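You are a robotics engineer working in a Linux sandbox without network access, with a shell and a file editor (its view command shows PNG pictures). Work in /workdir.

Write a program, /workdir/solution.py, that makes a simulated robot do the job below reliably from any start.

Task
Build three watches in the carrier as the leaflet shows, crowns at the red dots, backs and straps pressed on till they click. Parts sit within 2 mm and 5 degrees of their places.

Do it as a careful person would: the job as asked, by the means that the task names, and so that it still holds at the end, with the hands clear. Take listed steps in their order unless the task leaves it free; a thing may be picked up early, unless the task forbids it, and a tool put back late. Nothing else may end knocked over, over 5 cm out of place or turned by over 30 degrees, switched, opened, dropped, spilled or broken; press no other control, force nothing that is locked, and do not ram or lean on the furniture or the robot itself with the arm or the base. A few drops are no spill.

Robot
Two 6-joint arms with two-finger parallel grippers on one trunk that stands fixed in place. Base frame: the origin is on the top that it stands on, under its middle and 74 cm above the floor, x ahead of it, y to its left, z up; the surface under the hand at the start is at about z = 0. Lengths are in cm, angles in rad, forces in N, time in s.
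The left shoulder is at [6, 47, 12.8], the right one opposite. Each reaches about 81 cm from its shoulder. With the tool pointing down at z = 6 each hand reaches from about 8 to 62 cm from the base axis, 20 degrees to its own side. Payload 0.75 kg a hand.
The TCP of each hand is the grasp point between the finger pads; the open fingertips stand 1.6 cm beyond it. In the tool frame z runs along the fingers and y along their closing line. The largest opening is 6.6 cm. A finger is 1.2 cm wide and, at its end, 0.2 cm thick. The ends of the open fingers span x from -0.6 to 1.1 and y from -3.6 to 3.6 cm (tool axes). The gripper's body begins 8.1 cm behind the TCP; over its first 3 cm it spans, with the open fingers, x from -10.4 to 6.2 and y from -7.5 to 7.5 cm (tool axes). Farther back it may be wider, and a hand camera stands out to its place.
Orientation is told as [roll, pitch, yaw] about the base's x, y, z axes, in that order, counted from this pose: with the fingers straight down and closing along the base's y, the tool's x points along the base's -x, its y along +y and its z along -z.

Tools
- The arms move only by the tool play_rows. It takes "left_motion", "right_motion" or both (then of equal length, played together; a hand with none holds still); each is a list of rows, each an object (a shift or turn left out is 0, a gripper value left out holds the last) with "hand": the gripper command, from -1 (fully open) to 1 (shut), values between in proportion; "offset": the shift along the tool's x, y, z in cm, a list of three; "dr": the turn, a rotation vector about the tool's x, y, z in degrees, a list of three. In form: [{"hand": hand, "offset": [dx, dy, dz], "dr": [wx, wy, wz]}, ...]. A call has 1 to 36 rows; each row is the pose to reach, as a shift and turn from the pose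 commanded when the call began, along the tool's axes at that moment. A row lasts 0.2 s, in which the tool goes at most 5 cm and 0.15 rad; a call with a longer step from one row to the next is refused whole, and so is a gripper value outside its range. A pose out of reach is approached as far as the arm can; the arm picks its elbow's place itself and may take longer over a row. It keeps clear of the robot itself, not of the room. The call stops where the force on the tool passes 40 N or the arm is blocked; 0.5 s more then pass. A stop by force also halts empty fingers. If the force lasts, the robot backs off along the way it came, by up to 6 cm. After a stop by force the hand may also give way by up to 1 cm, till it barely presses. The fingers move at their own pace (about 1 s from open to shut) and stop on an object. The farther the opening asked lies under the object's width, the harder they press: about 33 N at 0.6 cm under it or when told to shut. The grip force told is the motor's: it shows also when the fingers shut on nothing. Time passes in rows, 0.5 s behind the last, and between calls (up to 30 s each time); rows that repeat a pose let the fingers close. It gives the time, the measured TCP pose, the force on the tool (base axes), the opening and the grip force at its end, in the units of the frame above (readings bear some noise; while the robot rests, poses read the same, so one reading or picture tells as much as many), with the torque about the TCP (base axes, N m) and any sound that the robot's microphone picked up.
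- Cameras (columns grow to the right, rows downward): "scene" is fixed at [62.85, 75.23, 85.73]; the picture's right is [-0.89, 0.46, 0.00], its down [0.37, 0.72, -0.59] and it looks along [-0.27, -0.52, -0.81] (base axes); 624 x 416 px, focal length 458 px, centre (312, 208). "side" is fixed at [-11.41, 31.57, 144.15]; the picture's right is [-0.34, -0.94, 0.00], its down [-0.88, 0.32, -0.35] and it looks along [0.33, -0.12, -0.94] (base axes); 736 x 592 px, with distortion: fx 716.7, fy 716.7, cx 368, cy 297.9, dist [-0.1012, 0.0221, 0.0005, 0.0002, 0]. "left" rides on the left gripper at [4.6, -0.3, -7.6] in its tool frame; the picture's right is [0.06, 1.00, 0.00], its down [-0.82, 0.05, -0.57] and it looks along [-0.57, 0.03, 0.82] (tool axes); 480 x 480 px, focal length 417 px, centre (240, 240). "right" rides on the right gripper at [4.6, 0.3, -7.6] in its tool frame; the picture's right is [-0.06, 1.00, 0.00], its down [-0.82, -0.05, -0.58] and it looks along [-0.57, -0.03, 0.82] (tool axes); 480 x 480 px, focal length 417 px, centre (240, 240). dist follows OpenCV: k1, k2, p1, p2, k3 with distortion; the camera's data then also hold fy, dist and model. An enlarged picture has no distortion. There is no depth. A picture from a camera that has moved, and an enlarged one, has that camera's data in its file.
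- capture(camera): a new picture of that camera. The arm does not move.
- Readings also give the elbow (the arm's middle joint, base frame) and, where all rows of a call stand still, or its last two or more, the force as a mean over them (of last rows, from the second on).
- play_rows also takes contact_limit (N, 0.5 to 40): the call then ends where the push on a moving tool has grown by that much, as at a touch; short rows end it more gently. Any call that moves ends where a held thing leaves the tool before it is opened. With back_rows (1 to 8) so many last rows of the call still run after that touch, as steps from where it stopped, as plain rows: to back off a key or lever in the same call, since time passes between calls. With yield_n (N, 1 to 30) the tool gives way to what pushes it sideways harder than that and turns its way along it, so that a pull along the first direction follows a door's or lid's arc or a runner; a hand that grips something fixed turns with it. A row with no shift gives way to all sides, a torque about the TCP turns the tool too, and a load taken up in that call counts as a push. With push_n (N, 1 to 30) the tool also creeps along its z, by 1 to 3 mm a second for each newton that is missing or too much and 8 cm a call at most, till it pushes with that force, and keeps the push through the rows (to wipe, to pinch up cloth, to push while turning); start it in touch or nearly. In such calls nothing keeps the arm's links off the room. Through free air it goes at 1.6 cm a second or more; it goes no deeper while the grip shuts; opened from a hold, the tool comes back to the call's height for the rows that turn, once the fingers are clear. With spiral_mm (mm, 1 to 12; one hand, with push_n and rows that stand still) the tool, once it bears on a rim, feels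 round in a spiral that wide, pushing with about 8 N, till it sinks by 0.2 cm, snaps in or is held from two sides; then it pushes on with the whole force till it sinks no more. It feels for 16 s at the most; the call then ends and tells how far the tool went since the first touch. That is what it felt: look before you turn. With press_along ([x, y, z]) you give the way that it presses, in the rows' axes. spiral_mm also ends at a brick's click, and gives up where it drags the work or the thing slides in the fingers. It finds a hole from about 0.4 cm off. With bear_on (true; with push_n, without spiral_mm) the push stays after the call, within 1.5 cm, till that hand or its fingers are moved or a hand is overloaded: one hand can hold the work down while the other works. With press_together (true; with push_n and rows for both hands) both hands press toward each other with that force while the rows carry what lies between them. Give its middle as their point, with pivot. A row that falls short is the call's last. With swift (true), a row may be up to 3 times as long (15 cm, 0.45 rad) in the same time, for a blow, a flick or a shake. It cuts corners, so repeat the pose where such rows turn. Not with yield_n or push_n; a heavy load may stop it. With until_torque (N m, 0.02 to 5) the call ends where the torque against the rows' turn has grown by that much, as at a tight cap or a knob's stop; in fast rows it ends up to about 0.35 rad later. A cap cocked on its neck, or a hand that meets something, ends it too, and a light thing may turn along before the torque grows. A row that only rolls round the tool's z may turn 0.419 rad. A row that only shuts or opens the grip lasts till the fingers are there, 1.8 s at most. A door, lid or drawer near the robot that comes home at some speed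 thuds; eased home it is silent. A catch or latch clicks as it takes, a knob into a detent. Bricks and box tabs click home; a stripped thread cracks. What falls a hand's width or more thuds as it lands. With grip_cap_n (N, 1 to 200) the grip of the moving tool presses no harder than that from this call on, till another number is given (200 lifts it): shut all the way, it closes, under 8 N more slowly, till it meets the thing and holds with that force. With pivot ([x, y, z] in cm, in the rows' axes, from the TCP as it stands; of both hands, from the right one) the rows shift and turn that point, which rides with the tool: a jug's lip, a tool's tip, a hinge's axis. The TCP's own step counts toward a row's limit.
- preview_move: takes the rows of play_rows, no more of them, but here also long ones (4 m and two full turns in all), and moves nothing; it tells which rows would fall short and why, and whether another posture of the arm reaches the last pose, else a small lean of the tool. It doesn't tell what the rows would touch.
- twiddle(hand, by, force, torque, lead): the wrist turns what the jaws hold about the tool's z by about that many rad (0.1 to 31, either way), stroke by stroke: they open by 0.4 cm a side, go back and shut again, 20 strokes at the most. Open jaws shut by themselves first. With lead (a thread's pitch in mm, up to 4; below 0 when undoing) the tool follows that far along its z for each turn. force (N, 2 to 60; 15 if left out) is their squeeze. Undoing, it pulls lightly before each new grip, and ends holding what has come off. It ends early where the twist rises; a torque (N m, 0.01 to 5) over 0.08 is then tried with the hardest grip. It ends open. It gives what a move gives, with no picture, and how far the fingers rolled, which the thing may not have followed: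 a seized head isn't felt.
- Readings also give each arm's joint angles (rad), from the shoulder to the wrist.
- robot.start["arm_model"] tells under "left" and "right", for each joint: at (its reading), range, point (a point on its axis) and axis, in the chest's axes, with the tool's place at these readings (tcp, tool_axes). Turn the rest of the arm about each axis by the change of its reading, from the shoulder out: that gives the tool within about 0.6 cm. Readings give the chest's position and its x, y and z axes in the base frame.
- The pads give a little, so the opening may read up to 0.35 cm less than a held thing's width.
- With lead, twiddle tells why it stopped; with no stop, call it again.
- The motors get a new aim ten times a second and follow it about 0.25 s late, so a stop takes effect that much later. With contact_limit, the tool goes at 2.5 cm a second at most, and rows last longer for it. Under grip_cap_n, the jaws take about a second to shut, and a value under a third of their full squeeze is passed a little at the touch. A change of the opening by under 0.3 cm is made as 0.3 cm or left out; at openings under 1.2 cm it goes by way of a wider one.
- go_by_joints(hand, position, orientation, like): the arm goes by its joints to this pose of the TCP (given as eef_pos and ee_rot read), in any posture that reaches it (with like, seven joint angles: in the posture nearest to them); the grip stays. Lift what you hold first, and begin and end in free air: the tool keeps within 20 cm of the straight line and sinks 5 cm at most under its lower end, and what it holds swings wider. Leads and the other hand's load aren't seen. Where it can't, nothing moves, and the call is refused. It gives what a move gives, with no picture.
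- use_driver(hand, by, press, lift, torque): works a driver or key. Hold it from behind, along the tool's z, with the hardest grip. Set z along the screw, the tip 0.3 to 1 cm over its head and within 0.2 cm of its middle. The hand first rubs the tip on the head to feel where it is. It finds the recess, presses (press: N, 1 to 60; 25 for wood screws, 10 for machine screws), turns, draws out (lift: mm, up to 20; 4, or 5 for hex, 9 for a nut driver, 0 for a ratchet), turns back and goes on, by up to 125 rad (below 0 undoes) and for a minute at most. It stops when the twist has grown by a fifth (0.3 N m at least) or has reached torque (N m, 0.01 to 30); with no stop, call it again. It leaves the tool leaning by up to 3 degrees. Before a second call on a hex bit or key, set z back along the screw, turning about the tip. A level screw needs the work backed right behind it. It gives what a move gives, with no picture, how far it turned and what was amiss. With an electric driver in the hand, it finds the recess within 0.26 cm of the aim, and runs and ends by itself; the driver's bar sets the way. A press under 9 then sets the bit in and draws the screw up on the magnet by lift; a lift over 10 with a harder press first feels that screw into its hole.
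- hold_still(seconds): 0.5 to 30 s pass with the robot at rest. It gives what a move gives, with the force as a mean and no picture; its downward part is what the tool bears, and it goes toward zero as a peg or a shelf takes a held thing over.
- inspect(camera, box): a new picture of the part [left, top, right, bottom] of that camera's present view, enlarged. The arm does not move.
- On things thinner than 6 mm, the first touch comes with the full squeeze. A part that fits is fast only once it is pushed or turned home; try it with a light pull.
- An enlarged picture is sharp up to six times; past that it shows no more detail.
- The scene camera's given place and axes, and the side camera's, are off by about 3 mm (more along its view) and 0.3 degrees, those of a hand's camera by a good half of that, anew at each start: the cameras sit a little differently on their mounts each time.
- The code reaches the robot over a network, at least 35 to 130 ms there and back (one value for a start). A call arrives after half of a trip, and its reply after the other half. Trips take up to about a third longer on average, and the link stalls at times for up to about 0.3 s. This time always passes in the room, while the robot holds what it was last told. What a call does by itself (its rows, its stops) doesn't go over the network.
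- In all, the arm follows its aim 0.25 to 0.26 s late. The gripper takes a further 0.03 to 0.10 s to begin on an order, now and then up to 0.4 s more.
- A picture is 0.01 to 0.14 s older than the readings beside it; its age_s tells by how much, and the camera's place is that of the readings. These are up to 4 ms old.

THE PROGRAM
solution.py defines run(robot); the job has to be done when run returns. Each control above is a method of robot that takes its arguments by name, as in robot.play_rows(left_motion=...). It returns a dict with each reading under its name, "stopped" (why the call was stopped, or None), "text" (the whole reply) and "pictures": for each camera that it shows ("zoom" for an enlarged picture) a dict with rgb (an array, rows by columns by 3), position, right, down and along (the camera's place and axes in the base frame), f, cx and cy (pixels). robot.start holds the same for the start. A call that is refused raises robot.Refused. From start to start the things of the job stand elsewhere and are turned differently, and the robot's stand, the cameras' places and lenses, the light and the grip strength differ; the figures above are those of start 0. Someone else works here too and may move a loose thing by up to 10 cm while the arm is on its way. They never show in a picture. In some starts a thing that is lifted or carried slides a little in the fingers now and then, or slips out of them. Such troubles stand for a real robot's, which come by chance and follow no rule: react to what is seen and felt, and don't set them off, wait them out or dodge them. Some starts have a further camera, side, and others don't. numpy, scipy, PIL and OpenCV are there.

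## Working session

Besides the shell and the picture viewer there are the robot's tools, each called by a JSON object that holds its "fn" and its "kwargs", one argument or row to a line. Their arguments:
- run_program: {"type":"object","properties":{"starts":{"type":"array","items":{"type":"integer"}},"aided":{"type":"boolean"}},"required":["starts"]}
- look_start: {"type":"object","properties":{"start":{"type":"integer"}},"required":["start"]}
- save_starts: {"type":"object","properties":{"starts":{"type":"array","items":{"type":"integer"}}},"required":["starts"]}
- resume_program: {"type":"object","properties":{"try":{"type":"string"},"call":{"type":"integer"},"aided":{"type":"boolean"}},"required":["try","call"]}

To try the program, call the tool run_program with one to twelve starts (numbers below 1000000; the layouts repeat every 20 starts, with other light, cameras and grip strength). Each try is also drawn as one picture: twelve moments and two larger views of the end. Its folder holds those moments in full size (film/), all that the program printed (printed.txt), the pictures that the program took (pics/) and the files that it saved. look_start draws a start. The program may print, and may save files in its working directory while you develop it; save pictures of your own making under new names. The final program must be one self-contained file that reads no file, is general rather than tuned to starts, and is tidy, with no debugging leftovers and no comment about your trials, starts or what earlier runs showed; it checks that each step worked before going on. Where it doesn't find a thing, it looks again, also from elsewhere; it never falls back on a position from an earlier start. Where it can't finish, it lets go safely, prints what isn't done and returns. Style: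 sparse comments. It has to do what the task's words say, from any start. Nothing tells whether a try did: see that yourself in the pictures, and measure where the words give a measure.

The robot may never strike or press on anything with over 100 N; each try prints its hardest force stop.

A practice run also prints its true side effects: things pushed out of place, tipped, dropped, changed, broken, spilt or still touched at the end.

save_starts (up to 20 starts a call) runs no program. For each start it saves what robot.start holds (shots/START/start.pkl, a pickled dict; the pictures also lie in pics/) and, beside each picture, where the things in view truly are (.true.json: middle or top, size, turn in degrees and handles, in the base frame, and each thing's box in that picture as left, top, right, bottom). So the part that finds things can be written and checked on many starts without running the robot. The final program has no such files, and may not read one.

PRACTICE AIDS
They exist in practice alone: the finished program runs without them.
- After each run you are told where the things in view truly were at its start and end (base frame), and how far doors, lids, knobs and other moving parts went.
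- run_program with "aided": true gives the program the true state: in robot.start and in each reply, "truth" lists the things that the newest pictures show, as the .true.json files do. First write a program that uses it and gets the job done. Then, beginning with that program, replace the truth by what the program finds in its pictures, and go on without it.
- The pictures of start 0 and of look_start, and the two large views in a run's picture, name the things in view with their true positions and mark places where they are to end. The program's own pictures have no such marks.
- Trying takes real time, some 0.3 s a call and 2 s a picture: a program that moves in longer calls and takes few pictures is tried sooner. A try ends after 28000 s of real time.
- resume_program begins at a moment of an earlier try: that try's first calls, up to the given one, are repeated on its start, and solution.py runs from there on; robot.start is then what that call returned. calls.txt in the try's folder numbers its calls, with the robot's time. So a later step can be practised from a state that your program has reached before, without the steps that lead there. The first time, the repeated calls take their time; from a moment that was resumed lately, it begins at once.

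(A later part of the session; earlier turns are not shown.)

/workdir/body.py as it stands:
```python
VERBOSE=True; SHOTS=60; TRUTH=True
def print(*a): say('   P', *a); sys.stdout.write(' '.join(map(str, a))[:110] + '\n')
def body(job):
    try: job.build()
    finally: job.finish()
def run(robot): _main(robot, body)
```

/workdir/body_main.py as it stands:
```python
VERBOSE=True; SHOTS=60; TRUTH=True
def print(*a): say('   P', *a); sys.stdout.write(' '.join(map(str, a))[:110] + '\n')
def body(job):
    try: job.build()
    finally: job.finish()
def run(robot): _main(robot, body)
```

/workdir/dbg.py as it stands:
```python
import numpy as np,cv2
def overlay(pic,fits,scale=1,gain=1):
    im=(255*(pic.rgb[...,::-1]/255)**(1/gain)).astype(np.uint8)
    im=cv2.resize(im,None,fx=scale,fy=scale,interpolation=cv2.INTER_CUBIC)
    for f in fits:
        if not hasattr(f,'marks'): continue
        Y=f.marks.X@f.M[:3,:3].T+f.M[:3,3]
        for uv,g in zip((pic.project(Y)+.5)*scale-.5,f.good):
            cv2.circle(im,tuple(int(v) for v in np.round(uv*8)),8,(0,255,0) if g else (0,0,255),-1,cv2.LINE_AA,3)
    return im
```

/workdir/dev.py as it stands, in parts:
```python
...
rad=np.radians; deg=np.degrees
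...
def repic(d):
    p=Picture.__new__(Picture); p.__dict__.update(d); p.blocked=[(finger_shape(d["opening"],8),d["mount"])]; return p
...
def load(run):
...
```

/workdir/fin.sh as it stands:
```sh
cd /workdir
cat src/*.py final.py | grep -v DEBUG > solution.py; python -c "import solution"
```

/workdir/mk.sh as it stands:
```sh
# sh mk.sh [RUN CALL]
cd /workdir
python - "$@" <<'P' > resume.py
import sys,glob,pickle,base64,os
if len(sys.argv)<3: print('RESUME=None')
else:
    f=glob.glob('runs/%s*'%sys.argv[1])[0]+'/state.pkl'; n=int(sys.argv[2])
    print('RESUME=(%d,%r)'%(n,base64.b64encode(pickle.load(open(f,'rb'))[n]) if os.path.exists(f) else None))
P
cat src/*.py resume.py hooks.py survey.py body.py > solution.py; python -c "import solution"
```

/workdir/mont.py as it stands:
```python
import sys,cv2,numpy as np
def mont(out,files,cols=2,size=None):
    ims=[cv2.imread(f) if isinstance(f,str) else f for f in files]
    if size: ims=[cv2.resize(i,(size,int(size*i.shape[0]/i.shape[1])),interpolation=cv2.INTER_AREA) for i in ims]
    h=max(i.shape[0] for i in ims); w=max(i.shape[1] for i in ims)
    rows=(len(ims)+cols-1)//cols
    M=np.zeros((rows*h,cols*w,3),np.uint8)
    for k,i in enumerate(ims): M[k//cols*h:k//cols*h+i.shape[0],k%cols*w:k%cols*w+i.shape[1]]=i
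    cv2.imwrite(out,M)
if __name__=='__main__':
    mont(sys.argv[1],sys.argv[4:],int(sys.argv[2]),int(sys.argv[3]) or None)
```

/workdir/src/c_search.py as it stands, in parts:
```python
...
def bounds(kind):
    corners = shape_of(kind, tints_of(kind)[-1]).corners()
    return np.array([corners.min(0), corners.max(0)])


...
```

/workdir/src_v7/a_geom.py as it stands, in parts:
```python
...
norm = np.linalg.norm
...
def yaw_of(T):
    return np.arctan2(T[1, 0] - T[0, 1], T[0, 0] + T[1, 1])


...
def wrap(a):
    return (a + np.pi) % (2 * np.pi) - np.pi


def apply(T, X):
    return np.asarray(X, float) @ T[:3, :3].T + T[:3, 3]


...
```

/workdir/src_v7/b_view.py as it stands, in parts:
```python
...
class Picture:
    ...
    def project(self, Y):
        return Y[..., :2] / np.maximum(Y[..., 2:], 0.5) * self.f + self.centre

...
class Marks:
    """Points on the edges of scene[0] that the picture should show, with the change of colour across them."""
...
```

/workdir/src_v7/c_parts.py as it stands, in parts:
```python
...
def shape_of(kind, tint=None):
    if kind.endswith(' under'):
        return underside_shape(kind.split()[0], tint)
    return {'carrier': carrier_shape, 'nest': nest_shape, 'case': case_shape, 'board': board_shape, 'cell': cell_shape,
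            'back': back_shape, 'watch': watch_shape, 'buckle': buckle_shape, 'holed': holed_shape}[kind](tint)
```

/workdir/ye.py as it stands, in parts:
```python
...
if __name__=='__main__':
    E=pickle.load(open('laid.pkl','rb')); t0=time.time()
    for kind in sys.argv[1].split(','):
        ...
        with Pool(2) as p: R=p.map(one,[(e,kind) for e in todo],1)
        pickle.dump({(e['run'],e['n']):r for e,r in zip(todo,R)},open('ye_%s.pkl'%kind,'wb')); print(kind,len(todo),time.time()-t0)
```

```bash
cd /workdir; export OMP_NUM_THREADS=1; cat > yf.py <<'E'
from dev import *
E=pickle.load(open('laid.pkl','rb')); ims=[]
for kind in sys.argv[1].split(','):
    R=pickle.load(open('ye_%s.pkl'%kind,'rb')); st=Counter(); seen=set()
    for e in E:
        for r in R.get((e['run'],e['n']),()):
            ts=[t for t in e['things'] if t['kind']==kind]
            if not r['acc']: continue
            near=[t for t in ts if norm(r['T'][:2,3]-t['xy'])<(4.5 if kind=='case' else 3.0)]
            if any(abs(wrap(yaw_of(r['T'])-rad(t['yaw'])))<.25 and r['tint']==t['tint'] for t in near): continue
            x,y=r['T'][:2,3]
            why='tint' if any(abs(wrap(yaw_of(r['T'])-rad(t['yaw'])))<.25 for t in near) else 'yaw' if near else 'leaflet' if x>52 and abs(y)<40 else 'carrier' if abs(y)<15 else 'other'
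            st[why]+=1
            if why in('tint','yaw','other') and st[why]<=int(sys.argv[2]):
                p=repic(e['pic']); S=2; im=cv2.resize((255*(p.rgb[...,::-1]/255)**0.8).astype(np.uint8),None,fx=S,fy=S,interpolation=cv2.INTER_CUBIC)
                Y=apply(r['M'],bounds(kind).mean(0)); c=p.project(Y); m=Marks(p,[(shape_of(kind,r['tint']),r['M'])]+p.blocked,'tray')
                for uv in p.project(apply(r['M'],m.X)): cv2.circle(im,tuple(np.int32(((uv+.5)*S-.5)*8)),6,(0,255,255),-1,cv2.LINE_AA,3)
                q=int(S*norm(np.ptp(bounds(kind),axis=0))*.8*p.f/Y[2])
                im=cv2.resize(cv2.getRectSubPix(im,(2*q,2*q),tuple(map(float,c*S)))[::-1,::-1],(240,240),interpolation=cv2.INTER_AREA); cv2.putText(im,'%s %s %s'%(why,r['tint'],e['run'][9:]),(5,18),0,.55,(0,0,255),2); ims.append(im)
    print(kind,st)
mont('v/a.png',ims,8)
E
python yf.py holed,buckle,back,case 4
```

```text
holed Counter({'other': 42, 'carrier': 12, 'tint': 6})
buckle Counter({'other': 34, 'carrier': 27, 'tint': 5})
back Counter({'carrier': 43, 'other': 12, 'tint': 4, 'yaw': 1})
case Counter({'other': 23, 'carrier': 5, 'leaflet': 2})
```

View /workdir/v/a.png

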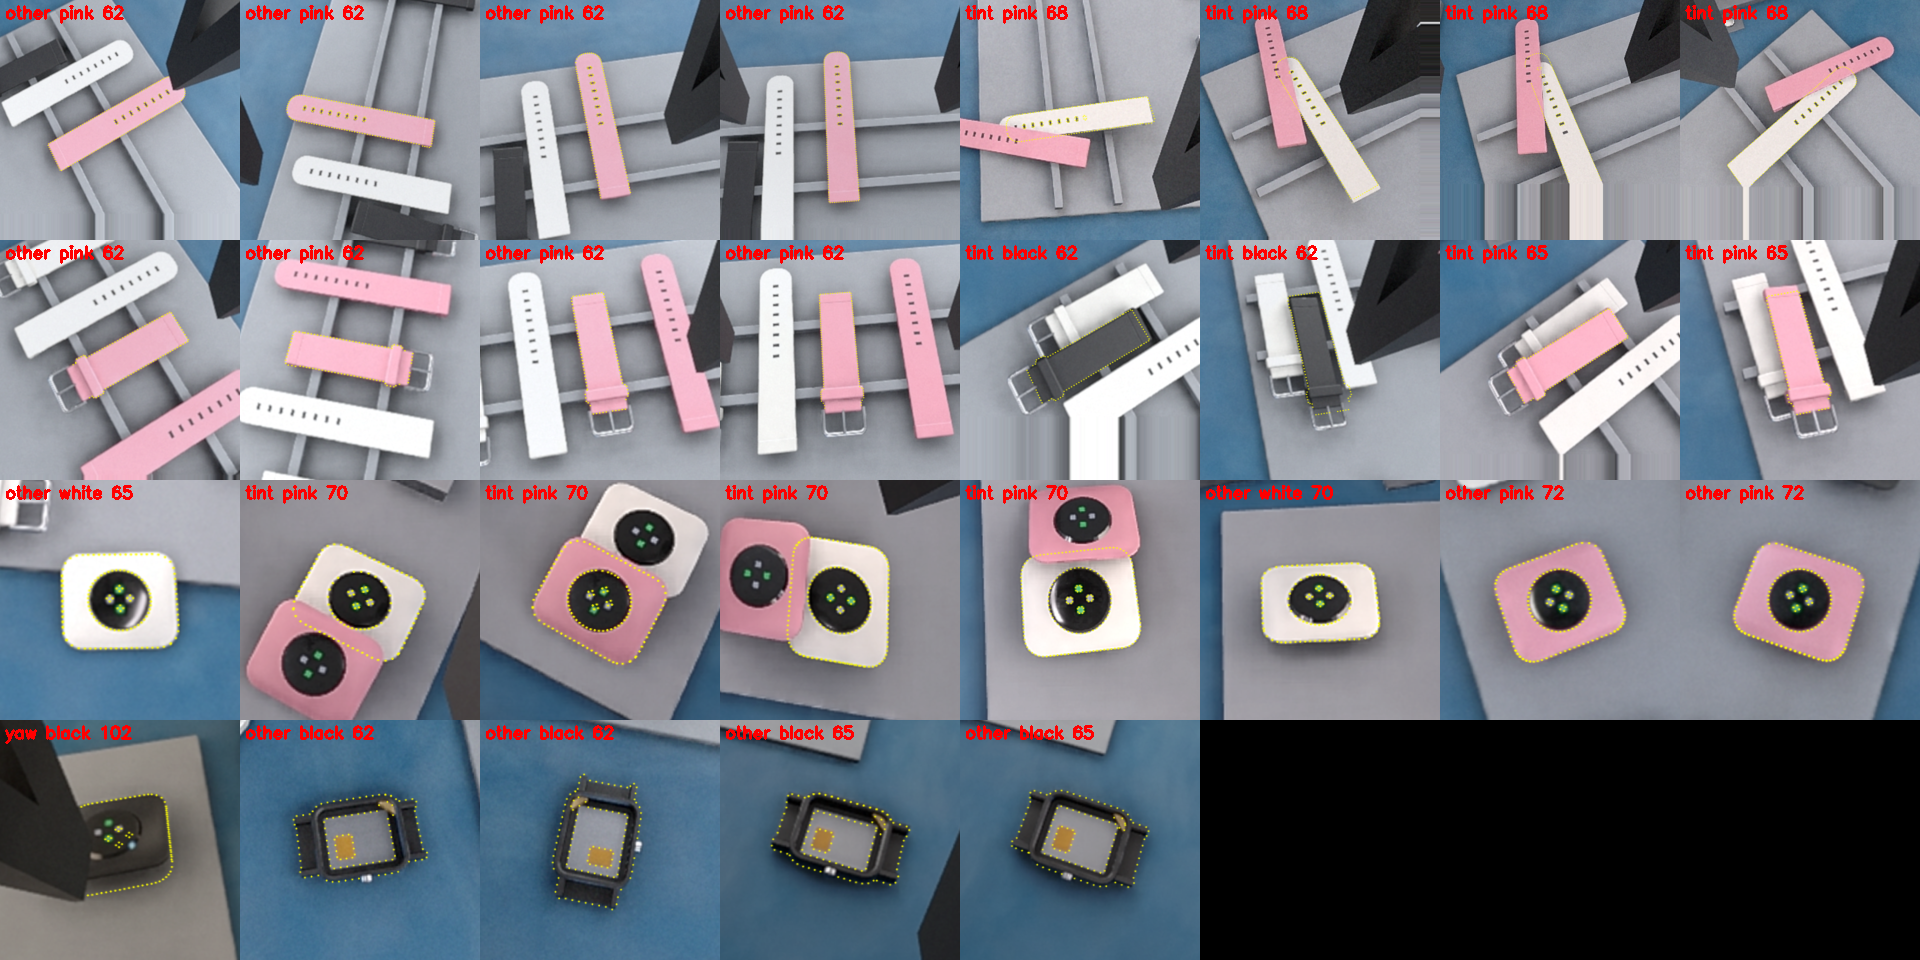

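```bash
cd /workdir; sh fin.sh; python lint.py; cp body_main.py body.py; sh mk.sh; rm -rf src_v7; cp -r src src_v7; cat sm.sh; df -h . | tail -1
```

```text
undefined set()
unused {'_'} {'run', '__init__'} set()
attrs {('startswith', 876), ('endswith', 489), ('startswith', 861), ('split', 490), ('startswith', 504)}
long []
# summary of the notable lines
for r in "$@"; do for d in runs/$r*; do echo == $d; grep -E '^\[.*\](   ! |   EVENT|   TRUTH|   servo False| INSTALL.*False|  seen.*False|  pressed.*False| Traceback)' $d/log.txt | grep -v "heard: snap" | cut -c1-${W:-150} | head -${N:-30}; done; done
/dev/vda        252G   15G   67G  18% /
```

{"fn": "run_program", "kwargs": {
  "starts": [110,111,112,113,114,115,116,117,118,119],
  "aided": true
}}

```text
start 110: the program ran to its end; ended at 1333 s after 916 calls; force stops 0; side effects: none; picture: runs/051_start110/film.png
truly, at the start (base frame, cm): black watch case middle [19.0, 26.4, 0.5], turned -119.0 degrees; framed main board middle [50.1, 35.3, 1.5], turned -89.0 degrees; silver watch cell middle [42.5, 35.2, 1.5], turned -89.0 degrees; white watch case middle [32.1, 22.0, 0.5], turned 77.0 degrees; framed main board middle [50.2, 27.8, 1.5], turned -89.0 degrees; silver watch cell middle [42.6, 27.7, 1.5], turned -89.0 degrees; pink watch case middle [30.8, 35.1, 0.5], turned -137.0 degrees; framed main board middle [50.4, 20.3, 1.5], turned -89.0 degrees; silver watch cell middle [42.8, 20.2, 1.5], turned -89.0 degrees; black back cover middle [26.2, -36.5, 1.6], turned -100.0 degrees; black buckle strap middle [38.4, -38.0, 1.4], turned -100.0 degrees; black holed strap middle [38.9, -42.8, 1.3], turned -100.0 degrees; white back cover middle [28.9, -21.7, 1.6], turned -100.0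 degrees; white buckle strap middle [41.7, -19.9, 1.4], turned -100.0 degrees; white holed strap middle [42.2, -24.7, 1.3], turned -100.0 degrees; pink back cover middle [27.6, -29.1, 1.6], turned -100.0 degrees
truly, at the end (base frame, cm): black watch case middle [35.0, 7.9, 1.9], turned -90.0 degrees; framed main board middle [35.0, -8.0, 1.9], turned -90.0 degrees; silver watch cell middle [34.6, 0.0, 2.0], turned -89.0 degrees; white watch case middle [35.0, -0.2, 1.9], turned -90.0 degrees; framed main board middle [35.0, 8.0, 1.9], turned -90.0 degrees; silver watch cell middle [34.7, 8.0, 2.1], turned -90.0 degrees; framed main board middle [35.0, 0.0, 1.9], turned -90.0 degrees; black back cover middle [35.0, 8.1, 2.6], turned -91.0 degrees; black buckle strap middle [28.0, 8.1, 2.2], turned -91.0 degrees; black holed strap middle [43.3, 8.1, 2.1], turned -90.0 degrees; white back cover middle [35.0, 0.0, 2.6], turned -90.0 degrees; white buckle strap middle [28.1, -0.1, 2.2], turned -89.0 degrees; white holed strap middle [43.3, 0.1, 2.1], turned -89.0 degrees; pink back cover middle [35.0, -8.0, 2.6], turned -90.0 degrees; pink buckle strap middle [28.1, -8.1, 2.2], turned -90.0 degrees; pink holed strap middle [43.3, -8.1, 2.1], turned -90.0 degrees
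the three watches are built
real 1623.3512032032013

start 111: the program ran to its end; ended at 1252 s after 852 calls; force stops 0; side effects: none; picture: runs/051_start111/film.png
truly, at the start (base frame, cm): black watch case middle [7.8, 21.6, 0.5], turned -19.0 degrees; framed main board middle [38.5, 36.3, 1.5], turned -92.0 degrees; silver watch cell middle [30.9, 36.6, 1.5], turned -92.0 degrees; white watch case middle [17.4, 19.7, 0.5], turned -46.0 degrees; framed main board middle [38.2, 28.8, 1.5], turned -92.0 degrees; silver watch cell middle [30.6, 29.1, 1.5], turned -92.0 degrees; pink watch case middle [35.4, 47.9, 0.5], turned 146.0 degrees; framed main board middle [37.9, 21.3, 1.5], turned -92.0 degrees; silver watch cell middle [30.4, 21.6, 1.5], turned -92.0 degrees; black back cover middle [21.6, -40.8, 1.6], turned -74.0 degrees; black buckle strap middle [33.2, -36.9, 1.4], turned -74.0 degrees; black holed strap middle [35.7, -40.9, 1.3], turned -74.0 degrees; white back cover middle [17.5, -26.3, 1.6], turned -74.0 degrees; white buckle strap middle [28.1, -19.2, 1.4], turned -74.0 degrees; white holed strap middle [30.7, -23.2, 1.3], turned -74.0 degrees; pink back cover middle [19.5, -33.6, 1.6], turned -74.0 degrees
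truly, at the end (base frame, cm): black watch case middle [25.0, 7.9, 1.9], turned -90.0 degrees; framed main board middle [25.0, -8.1, 1.9], turned -89.0 degrees; silver watch cell middle [24.6, -0.1, 2.0], turned -90.0 degrees; white watch case middle [25.0, -0.2, 1.9], turned -90.0 degrees; framed main board middle [25.0, 8.1, 1.9], turned -90.0 degrees; silver watch cell middle [24.6, 8.0, 2.0], turned -90.0 degrees; pink watch case middle [25.0, -8.2, 1.9], turned -90.0 degrees; framed main board middle [24.9, -0.1, 1.9], turned -90.0 degrees; silver watch cell middle [24.7, -8.0, 2.0], turned -90.0 degrees; black back cover middle [25.0, 8.0, 2.6], turned -90.0 degrees; black buckle strap middle [18.0, 8.0, 2.2], turned -90.0 degrees; black holed strap middle [33.3, 8.1, 2.1], turned -90.0 degrees; white back cover middle [25.0, -0.1, 2.6], turned -90.0 degrees; white buckle strap middle [18.0, 0.0, 2.2], turned -90.0 degrees; white holed strap middle [33.2, 0.0, 2.1], turned -90.0 degrees; pink back cover middle [25.0, -8.0, 2.6], turned -90.0 degrees
the three watches are built
real 1560.939150094986

start 112: the program ran to its end; ended at 1254 s after 832 calls; force stops 4, the hardest at 40 N; side effects: none; picture: runs/051_start112/film.png
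truly, at the start (base frame, cm): black watch case middle [34.6, 49.0, 0.5], turned 101.0 degrees; framed main board middle [44.7, 38.8, 1.5], turned -91.0 degrees; silver watch cell middle [37.1, 38.9, 1.5], turned -91.0 degrees; white watch case middle [17.1, 28.4, 0.5], turned -38.0 degrees; framed main board middle [44.6, 31.3, 1.5], turned -91.0 degrees; silver watch cell middle [37.1, 31.4, 1.5], turned -91.0 degrees; pink watch case middle [24.3, 37.0, 0.5], turned -90.0 degrees; framed main board middle [44.6, 23.8, 1.5], turned -91.0 degrees; silver watch cell middle [37.0, 23.9, 1.5], turned -91.0 degrees; black back cover middle [24.5, -35.9, 1.6], turned -92.0 degrees; black buckle strap middle [36.8, -35.6, 1.4], turned -92.0 degrees; black holed strap middle [38.0, -40.2, 1.3], turned -92.0 degrees; white back cover middle [24.9, -20.9, 1.6], turned -92.0 degrees; white buckle strap middle [37.2, -17.2, 1.4], turned -92.0 degrees; white holed strap middle [38.5, -21.8, 1.3], turned -92.0 degrees; pink back cover middle [24.7, -28.4, 1.6], turned -92.0 degrees
truly, at the end (base frame, cm): black watch case middle [30.0, 12.9, 1.9], turned -91.0 degrees; framed main board middle [30.0, 5.0, 1.9], turned -90.0 degrees; silver watch cell middle [29.7, 5.1, 2.0], turned -90.0 degrees; white watch case middle [30.0, 4.8, 1.9], turned -90.0 degrees; framed main board middle [30.0, -3.0, 1.9], turned -90.0 degrees; silver watch cell middle [29.7, 13.1, 2.0], turned -91.0 degrees; pink watch case middle [30.0, -3.2, 1.9], turned -90.0 degrees; framed main board middle [30.0, 13.1, 1.9], turned -91.0 degrees; silver watch cell middle [29.6, -3.0, 2.0], turned -90.0 degrees; black back cover middle [30.0, 13.0, 2.6], turned -91.0 degrees; black buckle strap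 middle [23.1, 13.0, 2.2], turned -90.0 degrees; black holed strap middle [38.0, -40.2, 1.3], turned -92.0 degrees; white back cover middle [30.0, 5.0, 2.6], turned -90.0 degrees; white buckle strap middle [23.1, 5.0, 2.2], turned -90.0 degrees; white holed strap middle [38.5, -21.8, 1.3], turned -92.0 degrees; pink back cover middle [30.0, -3.1, 2.6], turned -90.0 degrees
the back of the pink watch is not where it was let go
not done: back of the pink watch, holed strap of the pink watch, holed strap of the black watch, holed strap o
orces), part)
                 ~~~~~~~~~~^^^^^^^^^^^^^^^^^^^^^^^^^^^^^^^^^^^^^^^^^^^^^^^^^^^^^^^^^^^^^
  File "solution.py", line 2036, in touch
    part.at = flat(*part.at[:2, 3], part.seat[2, 3], yaw_of(part.at))
                    ~~~~~~~^^^^^^^
TypeError: 'NoneType' object is not subscriptable
real 1561.4428091049194

start 113: the program ran to its end; ended at 1381 s after 978 calls; force stops 0; side effects: none; picture: runs/051_start113/film.png
truly, at the start (base frame, cm): black watch case middle [36.2, 40.3, 0.5], turned 70.0 degrees; framed main board middle [47.9, 24.3, 1.5], turned -97.0 degrees; silver watch cell middle [40.4, 25.2, 1.5], turned -97.0 degrees; white watch case middle [13.7, -3.0, 0.5], turned -13.0 degrees; framed main board middle [47.0, 16.9, 1.5], turned -97.0 degrees; silver watch cell middle [39.5, 17.8, 1.5], turned -97.0 degrees; pink watch case middle [21.6, 31.4, 0.5], turned 132.0 degrees; framed main board middle [46.1, 9.4, 1.5], turned -97.0 degrees; silver watch cell middle [38.5, 10.3, 1.5], turned -97.0 degrees; black back cover middle [25.5, -49.1, 1.6], turned -108.0 degrees; black buckle strap middle [37.3, -52.2, 1.4], turned -108.0 degrees; black holed strap middle [37.2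, -57.0, 1.3], turned -108.0 degrees; white back cover middle [30.1, -34.8, 1.6], turned -108.0 degrees; white buckle strap middle [42.9, -34.7, 1.4], turned -108.0 degrees; white holed strap middle [42.8, -39.5, 1.3], turned -108.0 degrees; pink back cover middle [27.8, -41.9, 1.6], turned -108.0 degrees
truly, at the end (base frame, cm): black watch case middle [35.0, -2.2, 1.9], turned -90.0 degrees; white watch case middle [35.0, -10.1, 1.9], turned -90.0 degrees; framed main board middle [35.0, -2.0, 1.9], turned -90.0 degrees; silver watch cell middle [34.6, -2.1, 2.0], turned -90.0 degrees; pink watch case middle [35.0, -18.2, 1.9], turned -90.0 degrees; framed main board middle [35.0, -10.1, 1.9], turned -90.0 degrees; silver watch cell middle [34.7, -10.0, 2.0], turned -90.0 degrees; black back cover middle [35.0, -2.0, 2.6], turned -91.0 degrees; black buckle strap middle [28.1, -2.1, 2.2], turned -89.0 degrees; black holed strap middle [43.3, -2.0, 2.1], turned -90.0 degrees; white back cover middle [35.0, -10.0, 2.6], turned -90.0 degrees; white buckle strap middle [28.0, -10.0, 2.2], turned -90.0 degrees; white holed strap middle [43.2, -10.0, 2.1], turned -90.0 degrees; pink back cover middle [35.0, -18.0, 2.6], turned -90.0 degrees; pink buckle strap middle [28.0, -18.0, 2.2], turned -91.0 degrees; pink holed strap middle [43.2, -18.1, 2.1], turned -90.0 degrees
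the cell of the white watch has slid in the fingers
the right arm was stopped: stopped in row 7 (right hand): the held thing left the tool; the commanded pose is 
the right arm was stopped: stopped in row 13 (right hand): the held thing left the tool; the commanded pose is
the three watches are built
real 1719.8746285438538

start 114: the program ran to its end; ended at 1165 s after 781 calls; force stops 0; side effects: none; picture: runs/051_start114/film.png
truly, at the start (base frame, cm): black watch case middle [11.6, 25.3, 0.5], turned -114.0 degrees; framed main board middle [38.8, 39.1, 1.5], turned -89.0 degrees; silver watch cell middle [31.2, 39.0, 1.5], turned -89.0 degrees; white watch case middle [30.3, 49.4, 0.5], turned 66.0 degrees; framed main board middle [39.0, 31.6, 1.5], turned -89.0 degrees; silver watch cell middle [31.4, 31.5, 1.5], turned -89.0 degrees; pink watch case middle [20.7, 35.5, 0.5], turned 64.0 degrees; framed main board middle [39.1, 24.1, 1.5], turned -89.0 degrees; silver watch cell middle [31.5, 24.0, 1.5], turned -89.0 degrees; black back cover middle [23.7, -33.2, 1.6], turned -85.0 degrees; black buckle strap middle [35.8, -31.5, 1.4], turned -85.0 degrees; black holed strap middle [37.6, -36.0, 1.3], turned -85.0 degrees; white back cover middle [22.4, -18.3, 1.6], turned -85.0 degrees; white buckle strap middle [34.2, -13.2, 1.4], turned -85.0 degrees; white holed strap middle [35.9, -17.7, 1.3], turned -85.0 degrees; pink back cover middle [23.0, -25.8, 1.6], turned -85.0 degrees
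truly, at the end (base frame, cm): black watch case middle [25.0, 12.9, 1.9], turned -91.0 degrees; framed main board middle [25.0, -3.0, 1.9], turned -91.0 degrees; silver watch cell middle [24.6, 4.9, 2.0], turned -90.0 degrees; white watch case middle [25.0, 4.8, 1.9], turned -90.0 degrees; framed main board middle [25.0, 13.0, 1.9], turned -90.0 degrees; silver watch cell middle [24.6, 13.0, 2.0], turned -90.0 degrees; pink watch case middle [25.0, -3.2, 1.9], turned -90.0 degrees; framed main board middle [24.9, 4.9, 1.9], turned -90.0 degrees; silver watch cell middle [24.7, -3.0, 2.0], turned -91.0 degrees; black back cover middle [25.0, 13.0, 2.6], turned -91.0 degrees; black buckle strap middle [18.1, 13.1, 2.2], turned -90.0 degrees; black holed strap middle [33.3, 13.0, 2.1], turned -90.0 degrees; white back cover middle [25.0, 5.0, 2.6], turned -90.0 degrees; white buckle strap middle [18.0, 5.0, 2.2], turned -90.0 degrees; white holed strap middle [33.2, 5.0, 2.1], turned -89.0 degrees; pink back cover middle [25.0, -3.0, 2.6], turned -89.0 degrees
the three watches are built
real 1458.9915745258331

start 115: the program ran to its end; ended at 1498 s after 1093 calls; force stops 0; side effects: none; picture: runs/051_start115/film.png
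truly, at the start (base frame, cm): black watch case middle [30.1, 34.0, 0.5], turned -156.0 degrees; framed main board middle [49.5, 24.4, 1.5], turned -101.0 degrees; silver watch cell middle [42.0, 25.8, 1.5], turned -101.0 degrees; white watch case middle [45.6, 37.9, 0.5], turned -9.0 degrees; framed main board middle [48.1, 17.0, 1.5], turned -101.0 degrees; silver watch cell middle [40.6, 18.4, 1.5], turned -101.0 degrees; pink watch case middle [15.2, 20.5, 0.5], turned 177.0 degrees; framed main board middle [46.7, 9.6, 1.5], turned -101.0 degrees; silver watch cell middle [39.2, 11.1, 1.5], turned -101.0 degrees; black back cover middle [25.4, -52.4, 1.6], turned -80.0 degrees; black buckle strap middle [37.3, -49.7, 1.4], turned -80.0 degrees; black holed strap middle [39.5, -54.0, 1.3], turned -80.0 degrees; white back cover middle [22.8, -37.6, 1.6], turned -80.0 degrees; white buckle strap middle [34.2, -31.6, 1.4], turned -80.0 degrees; white holed strap middle [36.3, -35.9, 1.3], turned -80.0 degrees; pink back cover middle [24.1, -45.0, 1.6], turned -80.0 degrees
truly, at the end (base frame, cm): black watch case middle [35.0, -2.2, 1.9], turned -91.0 degrees; white watch case middle [35.0, -10.2, 1.9], turned -90.0 degrees; pink watch case middle [35.0, -18.1, 1.9], turned -90.0 degrees; black back cover middle [35.0, -2.0, 2.6], turned -90.0 degrees; black buckle strap middle [28.1, -1.8, 2.2], turned -92.0 degrees; black holed strap middle [43.3, -2.2, 2.1], turned -91.0 degrees; white back cover middle [35.0, -10.0, 2.6], turned -90.0 degrees; white buckle strap middle [28.1, -9.9, 2.2], turned -92.0 degrees; white holed strap middle [43.3, -10.0, 2.1], turned -90.0 degrees; pink back cover middle [35.0, -18.0, 2.6], turned -90.0 degrees; pink buckle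 strap middle [28.1, -17.9, 2.2], turned -90.0 degrees; pink holed strap middle [43.3, -18.0, 2.1], turned -90.0 degrees; strap rest middle [32.5, -43.6, 0.7], turned -80.0 degrees; board rest middle [44.4, 17.7, 0.7], turned -101.0 degrees
the case of the pink watch is not where it was seen
the carrier is not where it was
the fingers missed the board of the white watch
the cell of the pink watch is not where it was seen
the right arm was stopped: stopped in row 5 (right hand): the held thing left the tool; the commanded pose is 
the three watches are built
real 1825.2515931129456

start 116: the program ran to its end; ended at 4527 s after 2579 calls; force stops 7, the hardest at 47 N; side effects: none; picture: runs/051_start116/film.png
truly, at the start (base frame, cm): black watch case middle [28.2, 34.1, 0.5], turned -93.0 degrees; framed main board middle [49.6, 37.0, 1.5], turned -102.0 degrees; silver watch cell middle [42.2, 38.6, 1.5], turned -102.0 degrees; white watch case middle [29.2, 19.8, 0.5], turned 161.0 degrees; framed main board middle [48.1, 29.7, 1.5], turned -102.0 degrees; silver watch cell middle [40.6, 31.3, 1.5], turned -102.0 degrees; pink watch case middle [19.4, 35.9, 0.5], turned 12.0 degrees; framed main board middle [46.5, 22.4, 1.5], turned -102.0 degrees; silver watch cell middle [39.1, 23.9, 1.5], turned -102.0 degrees; black back cover middle [25.9, -37.2, 1.6], turned -103.0 degrees; black buckle strap middle [37.9, -39.5, 1.4], turned -103.0 degrees; black holed strap middle [38.2, -44.2, 1.3], turned -103.0 degrees; white back cover middle [29.4, -22.6, 1.6], turned -103.0 degrees; white buckle strap middle [42.2, -21.6, 1.4], turned -103.0 degrees; white holed strap middle [42.4, -26.3, 1.3], turned -103.0 degrees; pink back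 cover middle [27.6, -29.9, 1.6], turned -103.0 degrees
truly, at the end (base frame, cm): black watch case middle [23.5, 8.0, 1.6], turned 91.0 degrees; white watch case middle [35.0, -0.2, 1.9], turned -90.0 degrees; pink watch case middle [35.0, -8.2, 1.9], turned -90.0 degrees; black back cover middle [23.5, 7.9, 2.2], turned 91.0 degrees; black buckle strap middle [30.4, 7.9, 2.5], turned 89.0 degrees; black holed strap middle [15.2, 7.7, 1.0], turned 91.0 degrees; white back cover middle [35.0, 0.0, 2.6], turned -90.0 degrees; white buckle strap middle [28.1, 0.0, 2.2], turned -91.0 degrees; white holed strap middle [43.3, 0.0, 2.1], turned -90.0 degrees; pink back cover middle [35.0, -8.0, 2.6], turned -90.0 degrees; pink buckle strap middle [28.0, -8.0, 2.2], turned -90.0 degrees; pink holed strap middle [43.3, -8.1, 2.1], turned -90.0 degrees; strap rest middle [35.9, -31.9, 0.7], turned -103.0 degrees; board rest middle [44.4, 30.5, 0.7], turned -102.0 degrees
the right arm was stopped: stopped in row 7 (right hand): the held thing left the tool; the commanded pose is 
the right arm was stopped: stopped in row 4 (right hand): the held thing left the tool; the commanded pose is 
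the buckle strap of the black watch did not go down into its place
the carrier is not where it was
the case of the black watch is not where it was put
the hand did not come to rest over the buckle strap of the black watch
the buckle strap of the black watch is not where it was put
the carrier is not where it was
the carrier is not where it was
the carrier is not where it was
the carrier is not where it was
the left arm was stopped: stopped in row 24 (left hand): the held thing left the tool; the commanded pose is n
the carrier is not where it was
the carrier is not where it was
the fingers missed the buckle strap of the black watch
the buckle strap of the black watch was not found
the carrier is not where it was
the carrier is not where it was
the fingers missed the buckle strap of the black watch
the buckle strap of the black watch is not where it was put
the carrier is not where it was
the carrier is not where it was
the carrier is not where it was
the buckle strap of the black watch is not where it was put
the buckle strap of the black watch is not where it was put
the left arm was stopped: stopped in row 6 (left hand): the held thing left the tool; the commanded pose is no
not done: buckle strap of the black watch, holed strap of the black watch
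real 4552.645523071289

start 117: the program ran to its end; ended at 1336 s after 880 calls; force stops 0; side effects: none; picture: runs/051_start117/film.png
truly, at the start (base frame, cm): black watch case middle [24.9, 20.3, 0.5], turned -174.0 degrees; framed main board middle [50.9, 33.4, 1.5], turned -94.0 degrees; silver watch cell middle [43.3, 34.0, 1.5], turned -94.0 degrees; white watch case middle [25.9, 31.4, 0.5], turned -25.0 degrees; framed main board middle [50.4, 25.9, 1.5], turned -94.0 degrees; silver watch cell middle [42.8, 26.5, 1.5], turned -94.0 degrees; pink watch case middle [33.5, 36.6, 0.5], turned -168.0 degrees; framed main board middle [49.9, 18.5, 1.5], turned -94.0 degrees; silver watch cell middle [42.3, 19.0, 1.5], turned -94.0 degrees; black back cover middle [26.6, -37.8, 1.6], turned -115.0 degrees; black buckle strap middle [37.9, -42.4, 1.4], turned -115.0 degrees; black holed strap middle [37.2, -47.2, 1.3], turned -115.0 degrees; white back cover middle [33.1, -24.2, 1.6], turned -115.0 degrees; white buckle strap middle [45.8, -25.8, 1.4], turned -115.0 degrees; white holed strap middle [45.1, -30.5, 1.3], turned -115.0 degrees; pink back cover middle [29.9, -31.0, 1.6], turned -115.0 degrees
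truly, at the end (base frame, cm): black watch case middle [35.0, 7.9, 1.9], turned -89.0 degrees; framed main board middle [34.9, 8.1, 1.9], turned -90.0 degrees; silver watch cell middle [34.7, -8.0, 2.0], turned -90.0 degrees; white watch case middle [35.0, -0.2, 1.9], turned -90.0 degrees; framed main board middle [34.9, 0.0, 1.9], turned -91.0 degrees; silver watch cell middle [34.6, 0.0, 2.0], turned -91.0 degrees; pink watch case middle [35.0, -8.1, 1.9], turned -90.0 degrees; framed main board middle [35.0, -8.0, 1.9], turned -90.0 degrees; silver watch cell middle [34.6, 8.1, 2.0], turned -90.0 degrees; black back cover middle [35.0, 8.0, 2.6], turned -89.0 degrees; black buckle strap middle [28.1, 8.0, 2.2], turned -90.0 degrees; black holed strap middle [43.3, 8.1, 2.1], turned -90.0 degrees; white back cover middle [35.0, 0.0, 2.6], turned -91.0 degrees; white buckle strap middle [28.1, 0.0, 2.2], turned -90.0 degrees; white holed strap middle [43.3, -0.1, 2.1], turned -90.0 degrees; pink back cover middle [35.0, -8.0, 2.6], turned -90.0 degrees
the three watches are built
real 1609.6751787662506

start 118: the program ran to its end; ended at 1392 s after 928 calls; force stops 2, the hardest at 42 N; side effects: none; picture: runs/051_start118/film.png
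truly, at the start (base frame, cm): black watch case middle [13.1, 31.1, 0.5], turned -150.0 degrees; framed main board middle [45.3, 36.3, 1.5], turned -97.0 degrees; silver watch cell middle [37.7, 37.2, 1.5], turned -97.0 degrees; white watch case middle [57.4, 37.3, 0.5], turned 138.0 degrees; framed main board middle [44.4, 28.9, 1.5], turned -97.0 degrees; silver watch cell middle [36.8, 29.8, 1.5], turned -97.0 degrees; pink watch case middle [16.5, 10.6, 0.5], turned -52.0 degrees; framed main board middle [43.5, 21.4, 1.5], turned -97.0 degrees; silver watch cell middle [35.9, 22.3, 1.5], turned -97.0 degrees; black back cover middle [25.7, -37.2, 1.6], turned -110.0 degrees; black buckle strap middle [37.4, -40.8, 1.4], turned -110.0 degrees; black holed strap middle [37.0, -45.6, 1.3], turned -110.0 degrees; white back cover middle [30.9, -23.1, 1.6], turned -110.0 degrees; white buckle strap middle [43.7, -23.6, 1.4], turned -110.0 degrees; white holed strap middle [43.4, -28.4, 1.3], turned -110.0 degrees; pink back cover middle [28.3, -30.1, 1.6], turned -110.0 degrees
truly, at the end (base frame, cm): black watch case middle [35.0, 7.9, 1.9], turned -90.0 degrees; white watch case middle [35.0, -0.2, 1.9], turned -90.0 degrees; framed main board middle [35.0, 8.1, 1.9], turned -90.0 degrees; silver watch cell middle [34.6, 8.0, 2.0], turned -90.0 degrees; pink watch case middle [35.0, -8.1, 1.9], turned -90.0 degrees; framed main board middle [35.0, 0.0, 1.9], turned -91.0 degrees; silver watch cell middle [34.6, -0.1, 2.0], turned -92.0 degrees; black back cover middle [35.0, 8.1, 2.6], turned -90.0 degrees; black buckle strap middle [28.0, 8.0, 2.2], turned -89.0 degrees; black holed strap middle [43.2, 8.1, 2.1], turned -90.0 degrees; white back cover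 middle [35.0, 0.0, 2.6], turned -90.0 degrees; white buckle strap middle [28.1, 0.1, 2.2], turned -91.0 degrees; white holed strap middle [43.3, -0.1, 2.1], turned -90.0 degrees; pink back cover middle [35.0, -8.0, 2.6], turned -90.0 degrees; pink buckle strap middle [28.1, -8.0, 2.2], turned -89.0 degrees; pink holed strap middle [43.3, -8.2, 2.1], turned -92.0 degrees
the right arm was stopped: stopped in row 4 (right hand): the held thing left the tool; the commanded pose is 
the right arm was stopped: stopped in row 14 (right hand): the held thing left the tool; the commanded pose is
the three watches are built
real 1694.3676557540894

start 119: the program ran to its end; ended at 1319 s after 946 calls; force stops 0; side effects: none; picture: runs/051_start119/film.png
truly, at the start (base frame, cm): black watch case middle [28.4, 23.1, 0.5], turned 172.0 degrees; framed main board middle [46.5, 38.0, 1.5], turned -92.0 degrees; silver watch cell middle [38.9, 38.3, 1.5], turned -92.0 degrees; white watch case middle [15.5, 23.9, 0.5], turned 91.0 degrees; framed main board middle [46.3, 30.5, 1.5], turned -92.0 degrees; silver watch cell middle [38.7, 30.8, 1.5], turned -92.0 degrees; pink watch case middle [27.7, 40.1, 0.5], turned -44.0 degrees; framed main board middle [46.0, 23.0, 1.5], turned -92.0 degrees; silver watch cell middle [38.4, 23.3, 1.5], turned -92.0 degrees; black back cover middle [28.2, -42.7, 1.6], turned -84.0 degrees; black buckle strap middle [40.2, -40.8, 1.4], turned -84.0 degrees; black holed strap middle [42.1, -45.2, 1.3], turned -84.0 degrees; white back cover middle [26.5, -27.8, 1.6], turned -84.0 degrees; white buckle strap middle [38.2, -22.5, 1.4], turned -84.0 degrees; white holed strap middle [40.1, -26.9, 1.3], turned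 -84.0 degrees; pink back cover middle [27.3, -35.2, 1.6], turned -84.0 degrees
truly, at the end (base frame, cm): black watch case middle [30.0, 7.9, 1.9], turned -90.0 degrees; white watch case middle [30.0, -0.2, 1.9], turned -90.0 degrees; pink watch case middle [30.0, -8.1, 1.9], turned -90.0 degrees; black back cover middle [30.0, 8.1, 2.6], turned -90.0 degrees; black buckle strap middle [23.0, 8.0, 2.2], turned -90.0 degrees; black holed strap middle [38.2, 8.1, 2.1], turned -90.0 degrees; white back cover middle [30.0, 0.0, 2.6], turned -90.0 degrees; white buckle strap middle [23.1, -0.1, 2.2], turned -89.0 degrees; white holed strap middle [38.3, 0.0, 2.1], turned -90.0 degrees; pink back cover middle [30.0, -8.0, 2.6], turned -90.0 degrees; pink buckle strap middle [23.1, -8.0, 2.2], turned -90.0 degrees; pink holed strap middle [38.3, -7.8, 2.1], turned -89.0 degrees; strap rest middle [35.8, -34.3, 0.7], turned -84.0 degrees; board rest middle [42.5, 30.6, 0.7], turned -92.0 degrees
the fingers missed the board of the pink watch
the board of the black watch is not where it was seen
the right arm was stopped: stopped in row 12 (right hand): the held thing left the tool; the commanded pose is
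the three watches are built
real 1648.7517437934875
```

```bash
cd /workdir; ls runs | tail -11 | tr '\n' ' '; echo; grep -v -E "fit p.*carrier|servo True" runs/051_start112/log.txt | awk '{t=substr($0,2,4)+0} t>=1130' | sed -E 's/ +/ /g' | cut -c1-135 | head -75
```

```text
050_start109 051_start110 051_start111 051_start112 051_start113 051_start114 051_start115 051_start116 051_start117 051_start118 051_start119 
[1138 c757] press [-0.2, -0.5, 9.7] [29.64 -3.14 2.91 87.74]
[1140 c758] press [-0.7, 0.9, 13.3] [29.62 -3.17 2.92 87.74]
[1142 c759] press [2.8, 5.5, 20.9] [29.62 -3.17 2.91 87.74]
[1143 c760] press [3.5, 6.3, 24.7] [29.62 -3.17 2.9 87.74]
[1145 c761] press [-1.3, -3.1, 24.6] [29.61 -3.18 2.9 87.74]
[1146 c762] press [5.7, 6.5, 33.6] [29.61 -3.18 2.89 87.74]
[1148 c763] EVENT stopped in row 4 (right hand): the force on the tool passed its limit at 40 N (the reading []
[1148 c763] press [2.0, 4.2, 3.1] [29.52 -3.09 2.93 87.81]
[1155 c769] fit p275 watch share 0.91 n 66 err 0.39 moved [-0.01 0.03 -0. ] [-0. -0. -0.]
[1155 c769] fit p275 back share 0.00 n 0 err 9.00 moved [0. 0. 0.] [-0. 0. -0.]
[1155 c769] fit p275 back share 0.00 n 0 err 9.00 moved [0. 0. 0.] [-0. 0. -0.]
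[1158 c771] fit p276 watch share 0.94 n 41 err 0.35 moved [ 0. -0.01 -0. ] [-0. -0. 0.1]
[1158 c771] fit p276 back share 0.00 n 0 err 9.00 moved [ 0. -0. 0.] [-0. -0. 0.]
[1158 c771] fit p276 back share 0.00 n 0 err 9.00 moved [ 0. -0. 0.] [-0. -0. 0.]
[1158 c771] ! press the back of the pink watch is not where it was let go
[1158 c771] ! refasten the back of the pink watch is not where it was let go
[1158 c771] P the back of the pink watch is not where it was let go
[1160 c773] fit p277 watch share 0.93 n 92 err 0.48 moved [-0.01 0.04 0. ] [-0. -0. 0.1]
[1160 c773] fit p277 buckle share 1.00 n 138 err 0.30 moved [-0.01 -0.08 -0.04] [ 0.7 -0.2 1.2]
[1160 c773] ALONG p277 buckle pink [-0.01 -0.08 -0.04] [ 0.7 -0.2 1.2] case [ 0.03 -0.01 0. ] [-0. -0. 0.] True
[1164 c775] fit p278 watch share 0.83 n 90 err 0.42 moved [ 0.02 -0.05 -0. ] [ 0. -0. -0.1]
[1164 c775] fit p278 holed share 0.93 n 175 err 0.54 moved [ 0.02 0.04 -0. ] [ 0. -0.2 0.5]
[1164 c775] ALONG p278 holed pink [ 0.02 0.04 -0. ] [ 0. -0.2 0.5] case [ 0.05 -0.06 0. ] [-0. -0. -0.] True
[1174 c781] press [0.1, 1.0, 8.6] [29.06 -3.22 2.54 87.88]
[1175 c782] press [1.7, 4.0, 16.0] [29. -3.22 2.53 87.82]
[1177 c783] press [2.6, 3.9, 19.0] [28.99 -3.22 2.52 87.82]
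[1179 c784] press [1.3, 1.8, 21.7] [28.99 -3.22 2.51 87.82]
[1180 c785] press [3.7, 5.1, 28.9] [28.98 -3.23 2.51 87.71]
[1182 c786] press [7.3, 11.6, 33.3] [28.98 -3.22 2.49 87.76]
[1183 c787] press [1.5, 0.7, 31.5] [28.97 -3.23 2.49 87.82]
[1185 c788] EVENT stopped in row 3 (right hand): the force on the tool passed its limit at 40 N (the reading []
[1185 c788] press [0.2, 0.1, 3.4] [28.99 -3.23 2.54 87.82]
[1193 c794] fit p281 watch share 0.90 n 83 err 0.42 moved [-0.04 0.11 0. ] [-0. -0. 0.5]
[1193 c794] fit p281 buckle share 0.99 n 137 err 0.26 moved [-0. -0.07 -0.03] [ 0.6 -0.2 1.4]
[1193 c794] ALONG p281 buckle pink [-0. -0.07 -0.03] [ 0.6 -0.2 1.4] case [0.01 0.05 0. ] [-0. -0. 0.5] True
[1193 c794] pressed buckle strap of the pink watch False
[1205 c802] press [-1.3, -1.0, 7.6] [30.3 -3.02 2.78 88.46]
[1207 c803] press [0.0, -0.6, 12.5] [30.35 -3.05 2.76 88.44]
[1209 c804] press [3.7, 5.3, 18.2] [30.35 -3.06 2.76 88.44]
[1210 c805] press [4.7, 6.7, 23.1] [30.35 -3.06 2.75 88.44]
[1212 c806] press [3.8, 5.4, 27.4] [30.35 -3.07 2.73 88.45]
[1213 c807] press [6.6, 9.4, 30.6] [30.35 -3.08 2.73 88.44]
[1215 c808] press [7.7, 11.7, 34.8] [30.34 -3.08 2.71 88.44]
[1216 c809] EVENT stopped in row 4 (right hand): the force on the tool passed its limit at 40 N (the reading []
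[1216 c809] press [2.2, 4.5, 3.9] [30.34 -3.08 2.76 88.44]
[1224 c815] fit p284 watch share 0.82 n 85 err 0.37 moved [ 0.03 -0.11 0. ] [ 0. -0. -0.5]
[1224 c815] fit p284 holed share 0.93 n 175 err 0.51 moved [0.03 0.03 0. ] [ 0. -0.2 0.4]
[1224 c815] ALONG p284 holed pink [0.03 0.03 0. ] [ 0. -0.2 0.4] case [ 0.05 -0.07 0. ] [-0. -0. 0.] True
[1224 c815] pressed holed strap of the pink watch False
[1236 c823] press [-1.0, 0.4, 8.4] [29.65 -3.12 2.92 87.87]
[1238 c824] press [-0.7, -1.8, 11.8] [29.65 -3.12 2.91 87.92]
[1239 c825] press [4.0, 5.1, 20.2] [29.65 -3.11 2.9 87.93]
[1241 c826] press [3.9, 4.4, 23.3] [29.65 -3.11 2.89 87.93]
[1243 c827] press [1.6, 2.1, 25.4] [29.64 -3.12 2.88 87.93]
[1244 c828] press [5.5, 8.1, 30.5] [29.65 -3.12 2.88 87.93]
[1246 c829] press [7.0, 10.0, 36.6] [29.65 -3.12 2.87 87.93]
[1247 c830] press [-3.6, -7.3, -2.8] [29.57 -3.23 2.98 87.91]
[1254 c832] P not done: back of the pink watch, holed strap of the pink watch, holed strap of the black watch, holed strap of the white
[1254 c832] Traceback (most recent call last):
[1254 c832] P real 1561.4428091049194
```

```bash
cd /workdir; grep -v -E "fit p.*carrier" runs/051_start112/log.txt | awk '{t=substr($0,2,4)+0} t>=985&&t<1130' | grep -v -E "fit p.*(holed|watch)" | sed -E 's/ +/ /g' | cut -c1-135 | head -70; grep -c "heard:.*pop" runs/05[01]_*/log.txt | grep -v ":0"
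```

```text
[1000 c671] fit p253 buckle share 1.00 n 133 err 0.25 moved [ 0.01 0.02 -0.05] [ 0.6 -0.1 -0.3]
[1000 c671] ALONG p253 buckle white [ 0.01 0.02 -0.05] [ 0.6 -0.1 -0.3] case [0.01 0.03 0. ] [-0. -0. 0.6] True
[1000 c671] pressed buckle strap of the white watch True
[1000 c671] INSTALL buckle strap of the white watch True real 1266 MB 173
[1011 c674] FOUND holed strap of the pink watch [ 32.19 -30.21 1.25 -93.15] p254
[1018 c677] fingers 3.20 -> 3.1 0.0 [ 34.01 -30.31 4.57 -3.14]
[1021 c680] servo True p256 [-0.11 0.04 0.01] [-0.3 0.4 0. ] r 32
[1022 c682] servo True p257 [0.01 0.05 0.05] [ 0. 0.2 -0.3] r 32
[1024 c683] fingers 0.00 -> 2.14 7.8 [ 34.01 -30.81 1.44 -5.02]
[1026 c684] picked holed strap of the pink watch right heading 90 lean 0 opening 2.14 8.4 [0. 0. 0.05] [ 0. -0.2 -0. ]
[1034 c689] servo True p259 [-0.05 0.02 0.03] [-0.3 0.7 0.1] r 52
[1036 c691] servo True p260 [0.04 0.07 0.18] [0.5 1.2 0.2] r 52
[1037 c692] fingers 2.94 -> 2.94 0.1 [34.08 -3.13 2.54 -1.41]
[1041 c695] seen p261 holed [-0.01 -0.05 0.16] [-1.3 0.5 0.4] True
[1041 c695] put seat
[1049 c699] servo True p263 [-0.01 -0.02 0.02] [-0.1 0.1 0.1] r 50
[1053 c701] press [0.4, 1.4, 8.3] [30.25 -3.01 2.76 88.44]
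[1054 c702] press [2.3, 1.0, 13.4] [30.31 -3.03 2.73 88.54]
[1056 c703] press [-2.4, -6.2, 15.4] [30.3 -3.03 2.72 88.43]
[1058 c704] press [3.7, 6.8, 23.1] [30.3 -3.03 2.7 88.44]
[1059 c705] EVENT ['heard: snap, pop']
[1059 c705] press [4.1, 5.2, 27.1] [30.26 -3.06 2.61 88.31]
[1061 c706] EVENT ['heard: snap']
[1061 c706] press [4.5, 6.9, 0.5] [30.27 -3.07 2.7 88.31]
[1065 c709] ALONG p264 holed pink [0.02 0.03 0. ] [ 0. -0.2 0.5] case [ 0.03 -0.06 0. ] [-0. -0. 0.1] True
[1065 c709] pressed holed strap of the pink watch True
[1068 c711] fit p265 buckle share 1.00 n 139 err 0.32 moved [-0. -0.08 -0.04] [ 0.6 -0.2 1.3]
[1068 c711] ALONG p265 buckle pink [-0. -0.08 -0.04] [ 0.6 -0.2 1.3] case [ 0.02 -0.01 0. ] [-0. -0. 0.1] True
[1072 c713] ALONG p266 holed pink [0.02 0.03 0. ] [-0. -0.2 0.5] case [ 0.03 -0.07 0. ] [-0. -0. 0.1] True
[1078 c717] servo True p268 [-0.1 -0.01 0.07] [-0.2 0.1 -0.1] r 50
[1081 c719] press [1.0, 2.0, 10.7] [29.12 -3.21 2.56 87.71]
[1083 c720] press [-2.6, -6.2, 9.4] [29.11 -3.22 2.54 87.77]
[1084 c721] press [2.8, 4.7, 18.9] [29.11 -3.22 2.53 87.77]
[1086 c722] press [1.9, 3.4, 23.0] [29.11 -3.22 2.53 87.77]
[1088 c723] press [5.0, 6.6, 29.1] [29.11 -3.22 2.52 87.77]
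[1089 c724] press [5.7, 8.7, 33.6] [29.11 -3.22 2.52 87.77]
[1091 c725] press [1.4, 0.7, 32.4] [29.09 -3.23 2.51 87.65]
[1092 c726] EVENT stopped in row 4 (right hand): the force on the tool passed its limit at 40 N (the reading []
[1092 c726] press [-1.0, -0.2, 4.2] [29.08 -3.22 2.56 87.65]
[1100 c732] fit p269 buckle share 1.00 n 135 err 0.36 moved [-0.04 -0. -0.07] [ 1.8 -0.4 0.7]
[1100 c732] ALONG p269 buckle pink [-0.04 -0. -0.07] [ 1.8 -0.4 0.7] case [ 0.05 -0.03 0. ] [-0. -0. 0.1] True
[1100 c732] pressed buckle strap of the pink watch False
[1106 c736] servo True p271 [-0.05 0.06 0.02] [ 0.1 -0. 0. ] r 50
[1109 c738] press [3.2, 4.4, 10.9] [30.15 -3.03 2.73 88.04]
[1111 c739] press [-0.4, -2.1, 11.5] [30.24 -3.03 2.67 88.03]
[1113 c740] press [3.8, 4.6, 19.2] [30.24 -3.03 2.66 88.04]
[1114 c741] press [3.1, 5.2, 22.3] [30.23 -3.04 2.65 88.04]
[1116 c742] press [4.3, 4.5, 25.9] [30.23 -3.04 2.63 88.16]
[1117 c743] press [6.2, 8.6, 29.2] [30.23 -3.05 2.63 88.16]
[1119 c744] press [8.6, 10.7, 35.3] [30.23 -3.05 2.62 88.27]
[1120 c745] press [2.5, 2.2, 33.3] [30.22 -3.06 2.62 88.27]
[1122 c746] press [4.9, 5.0, 37.8] [30.22 -3.06 2.61 88.33]
[1123 c747] press [-0.7, -1.9, -1.4] [30.1 -3.11 2.74 88.14]
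[1128 c750] ALONG p272 holed pink [ 0.02 0.04 -0. ] [ 0. -0.3 0.5] case [ 0.05 -0.07 0. ] [-0. -0. -0.1] True
[1128 c750] pressed holed strap of the pink watch False
runs/050_start104/log.txt:1
runs/051_start112/log.txt:1
runs/051_start116/log.txt:1
```

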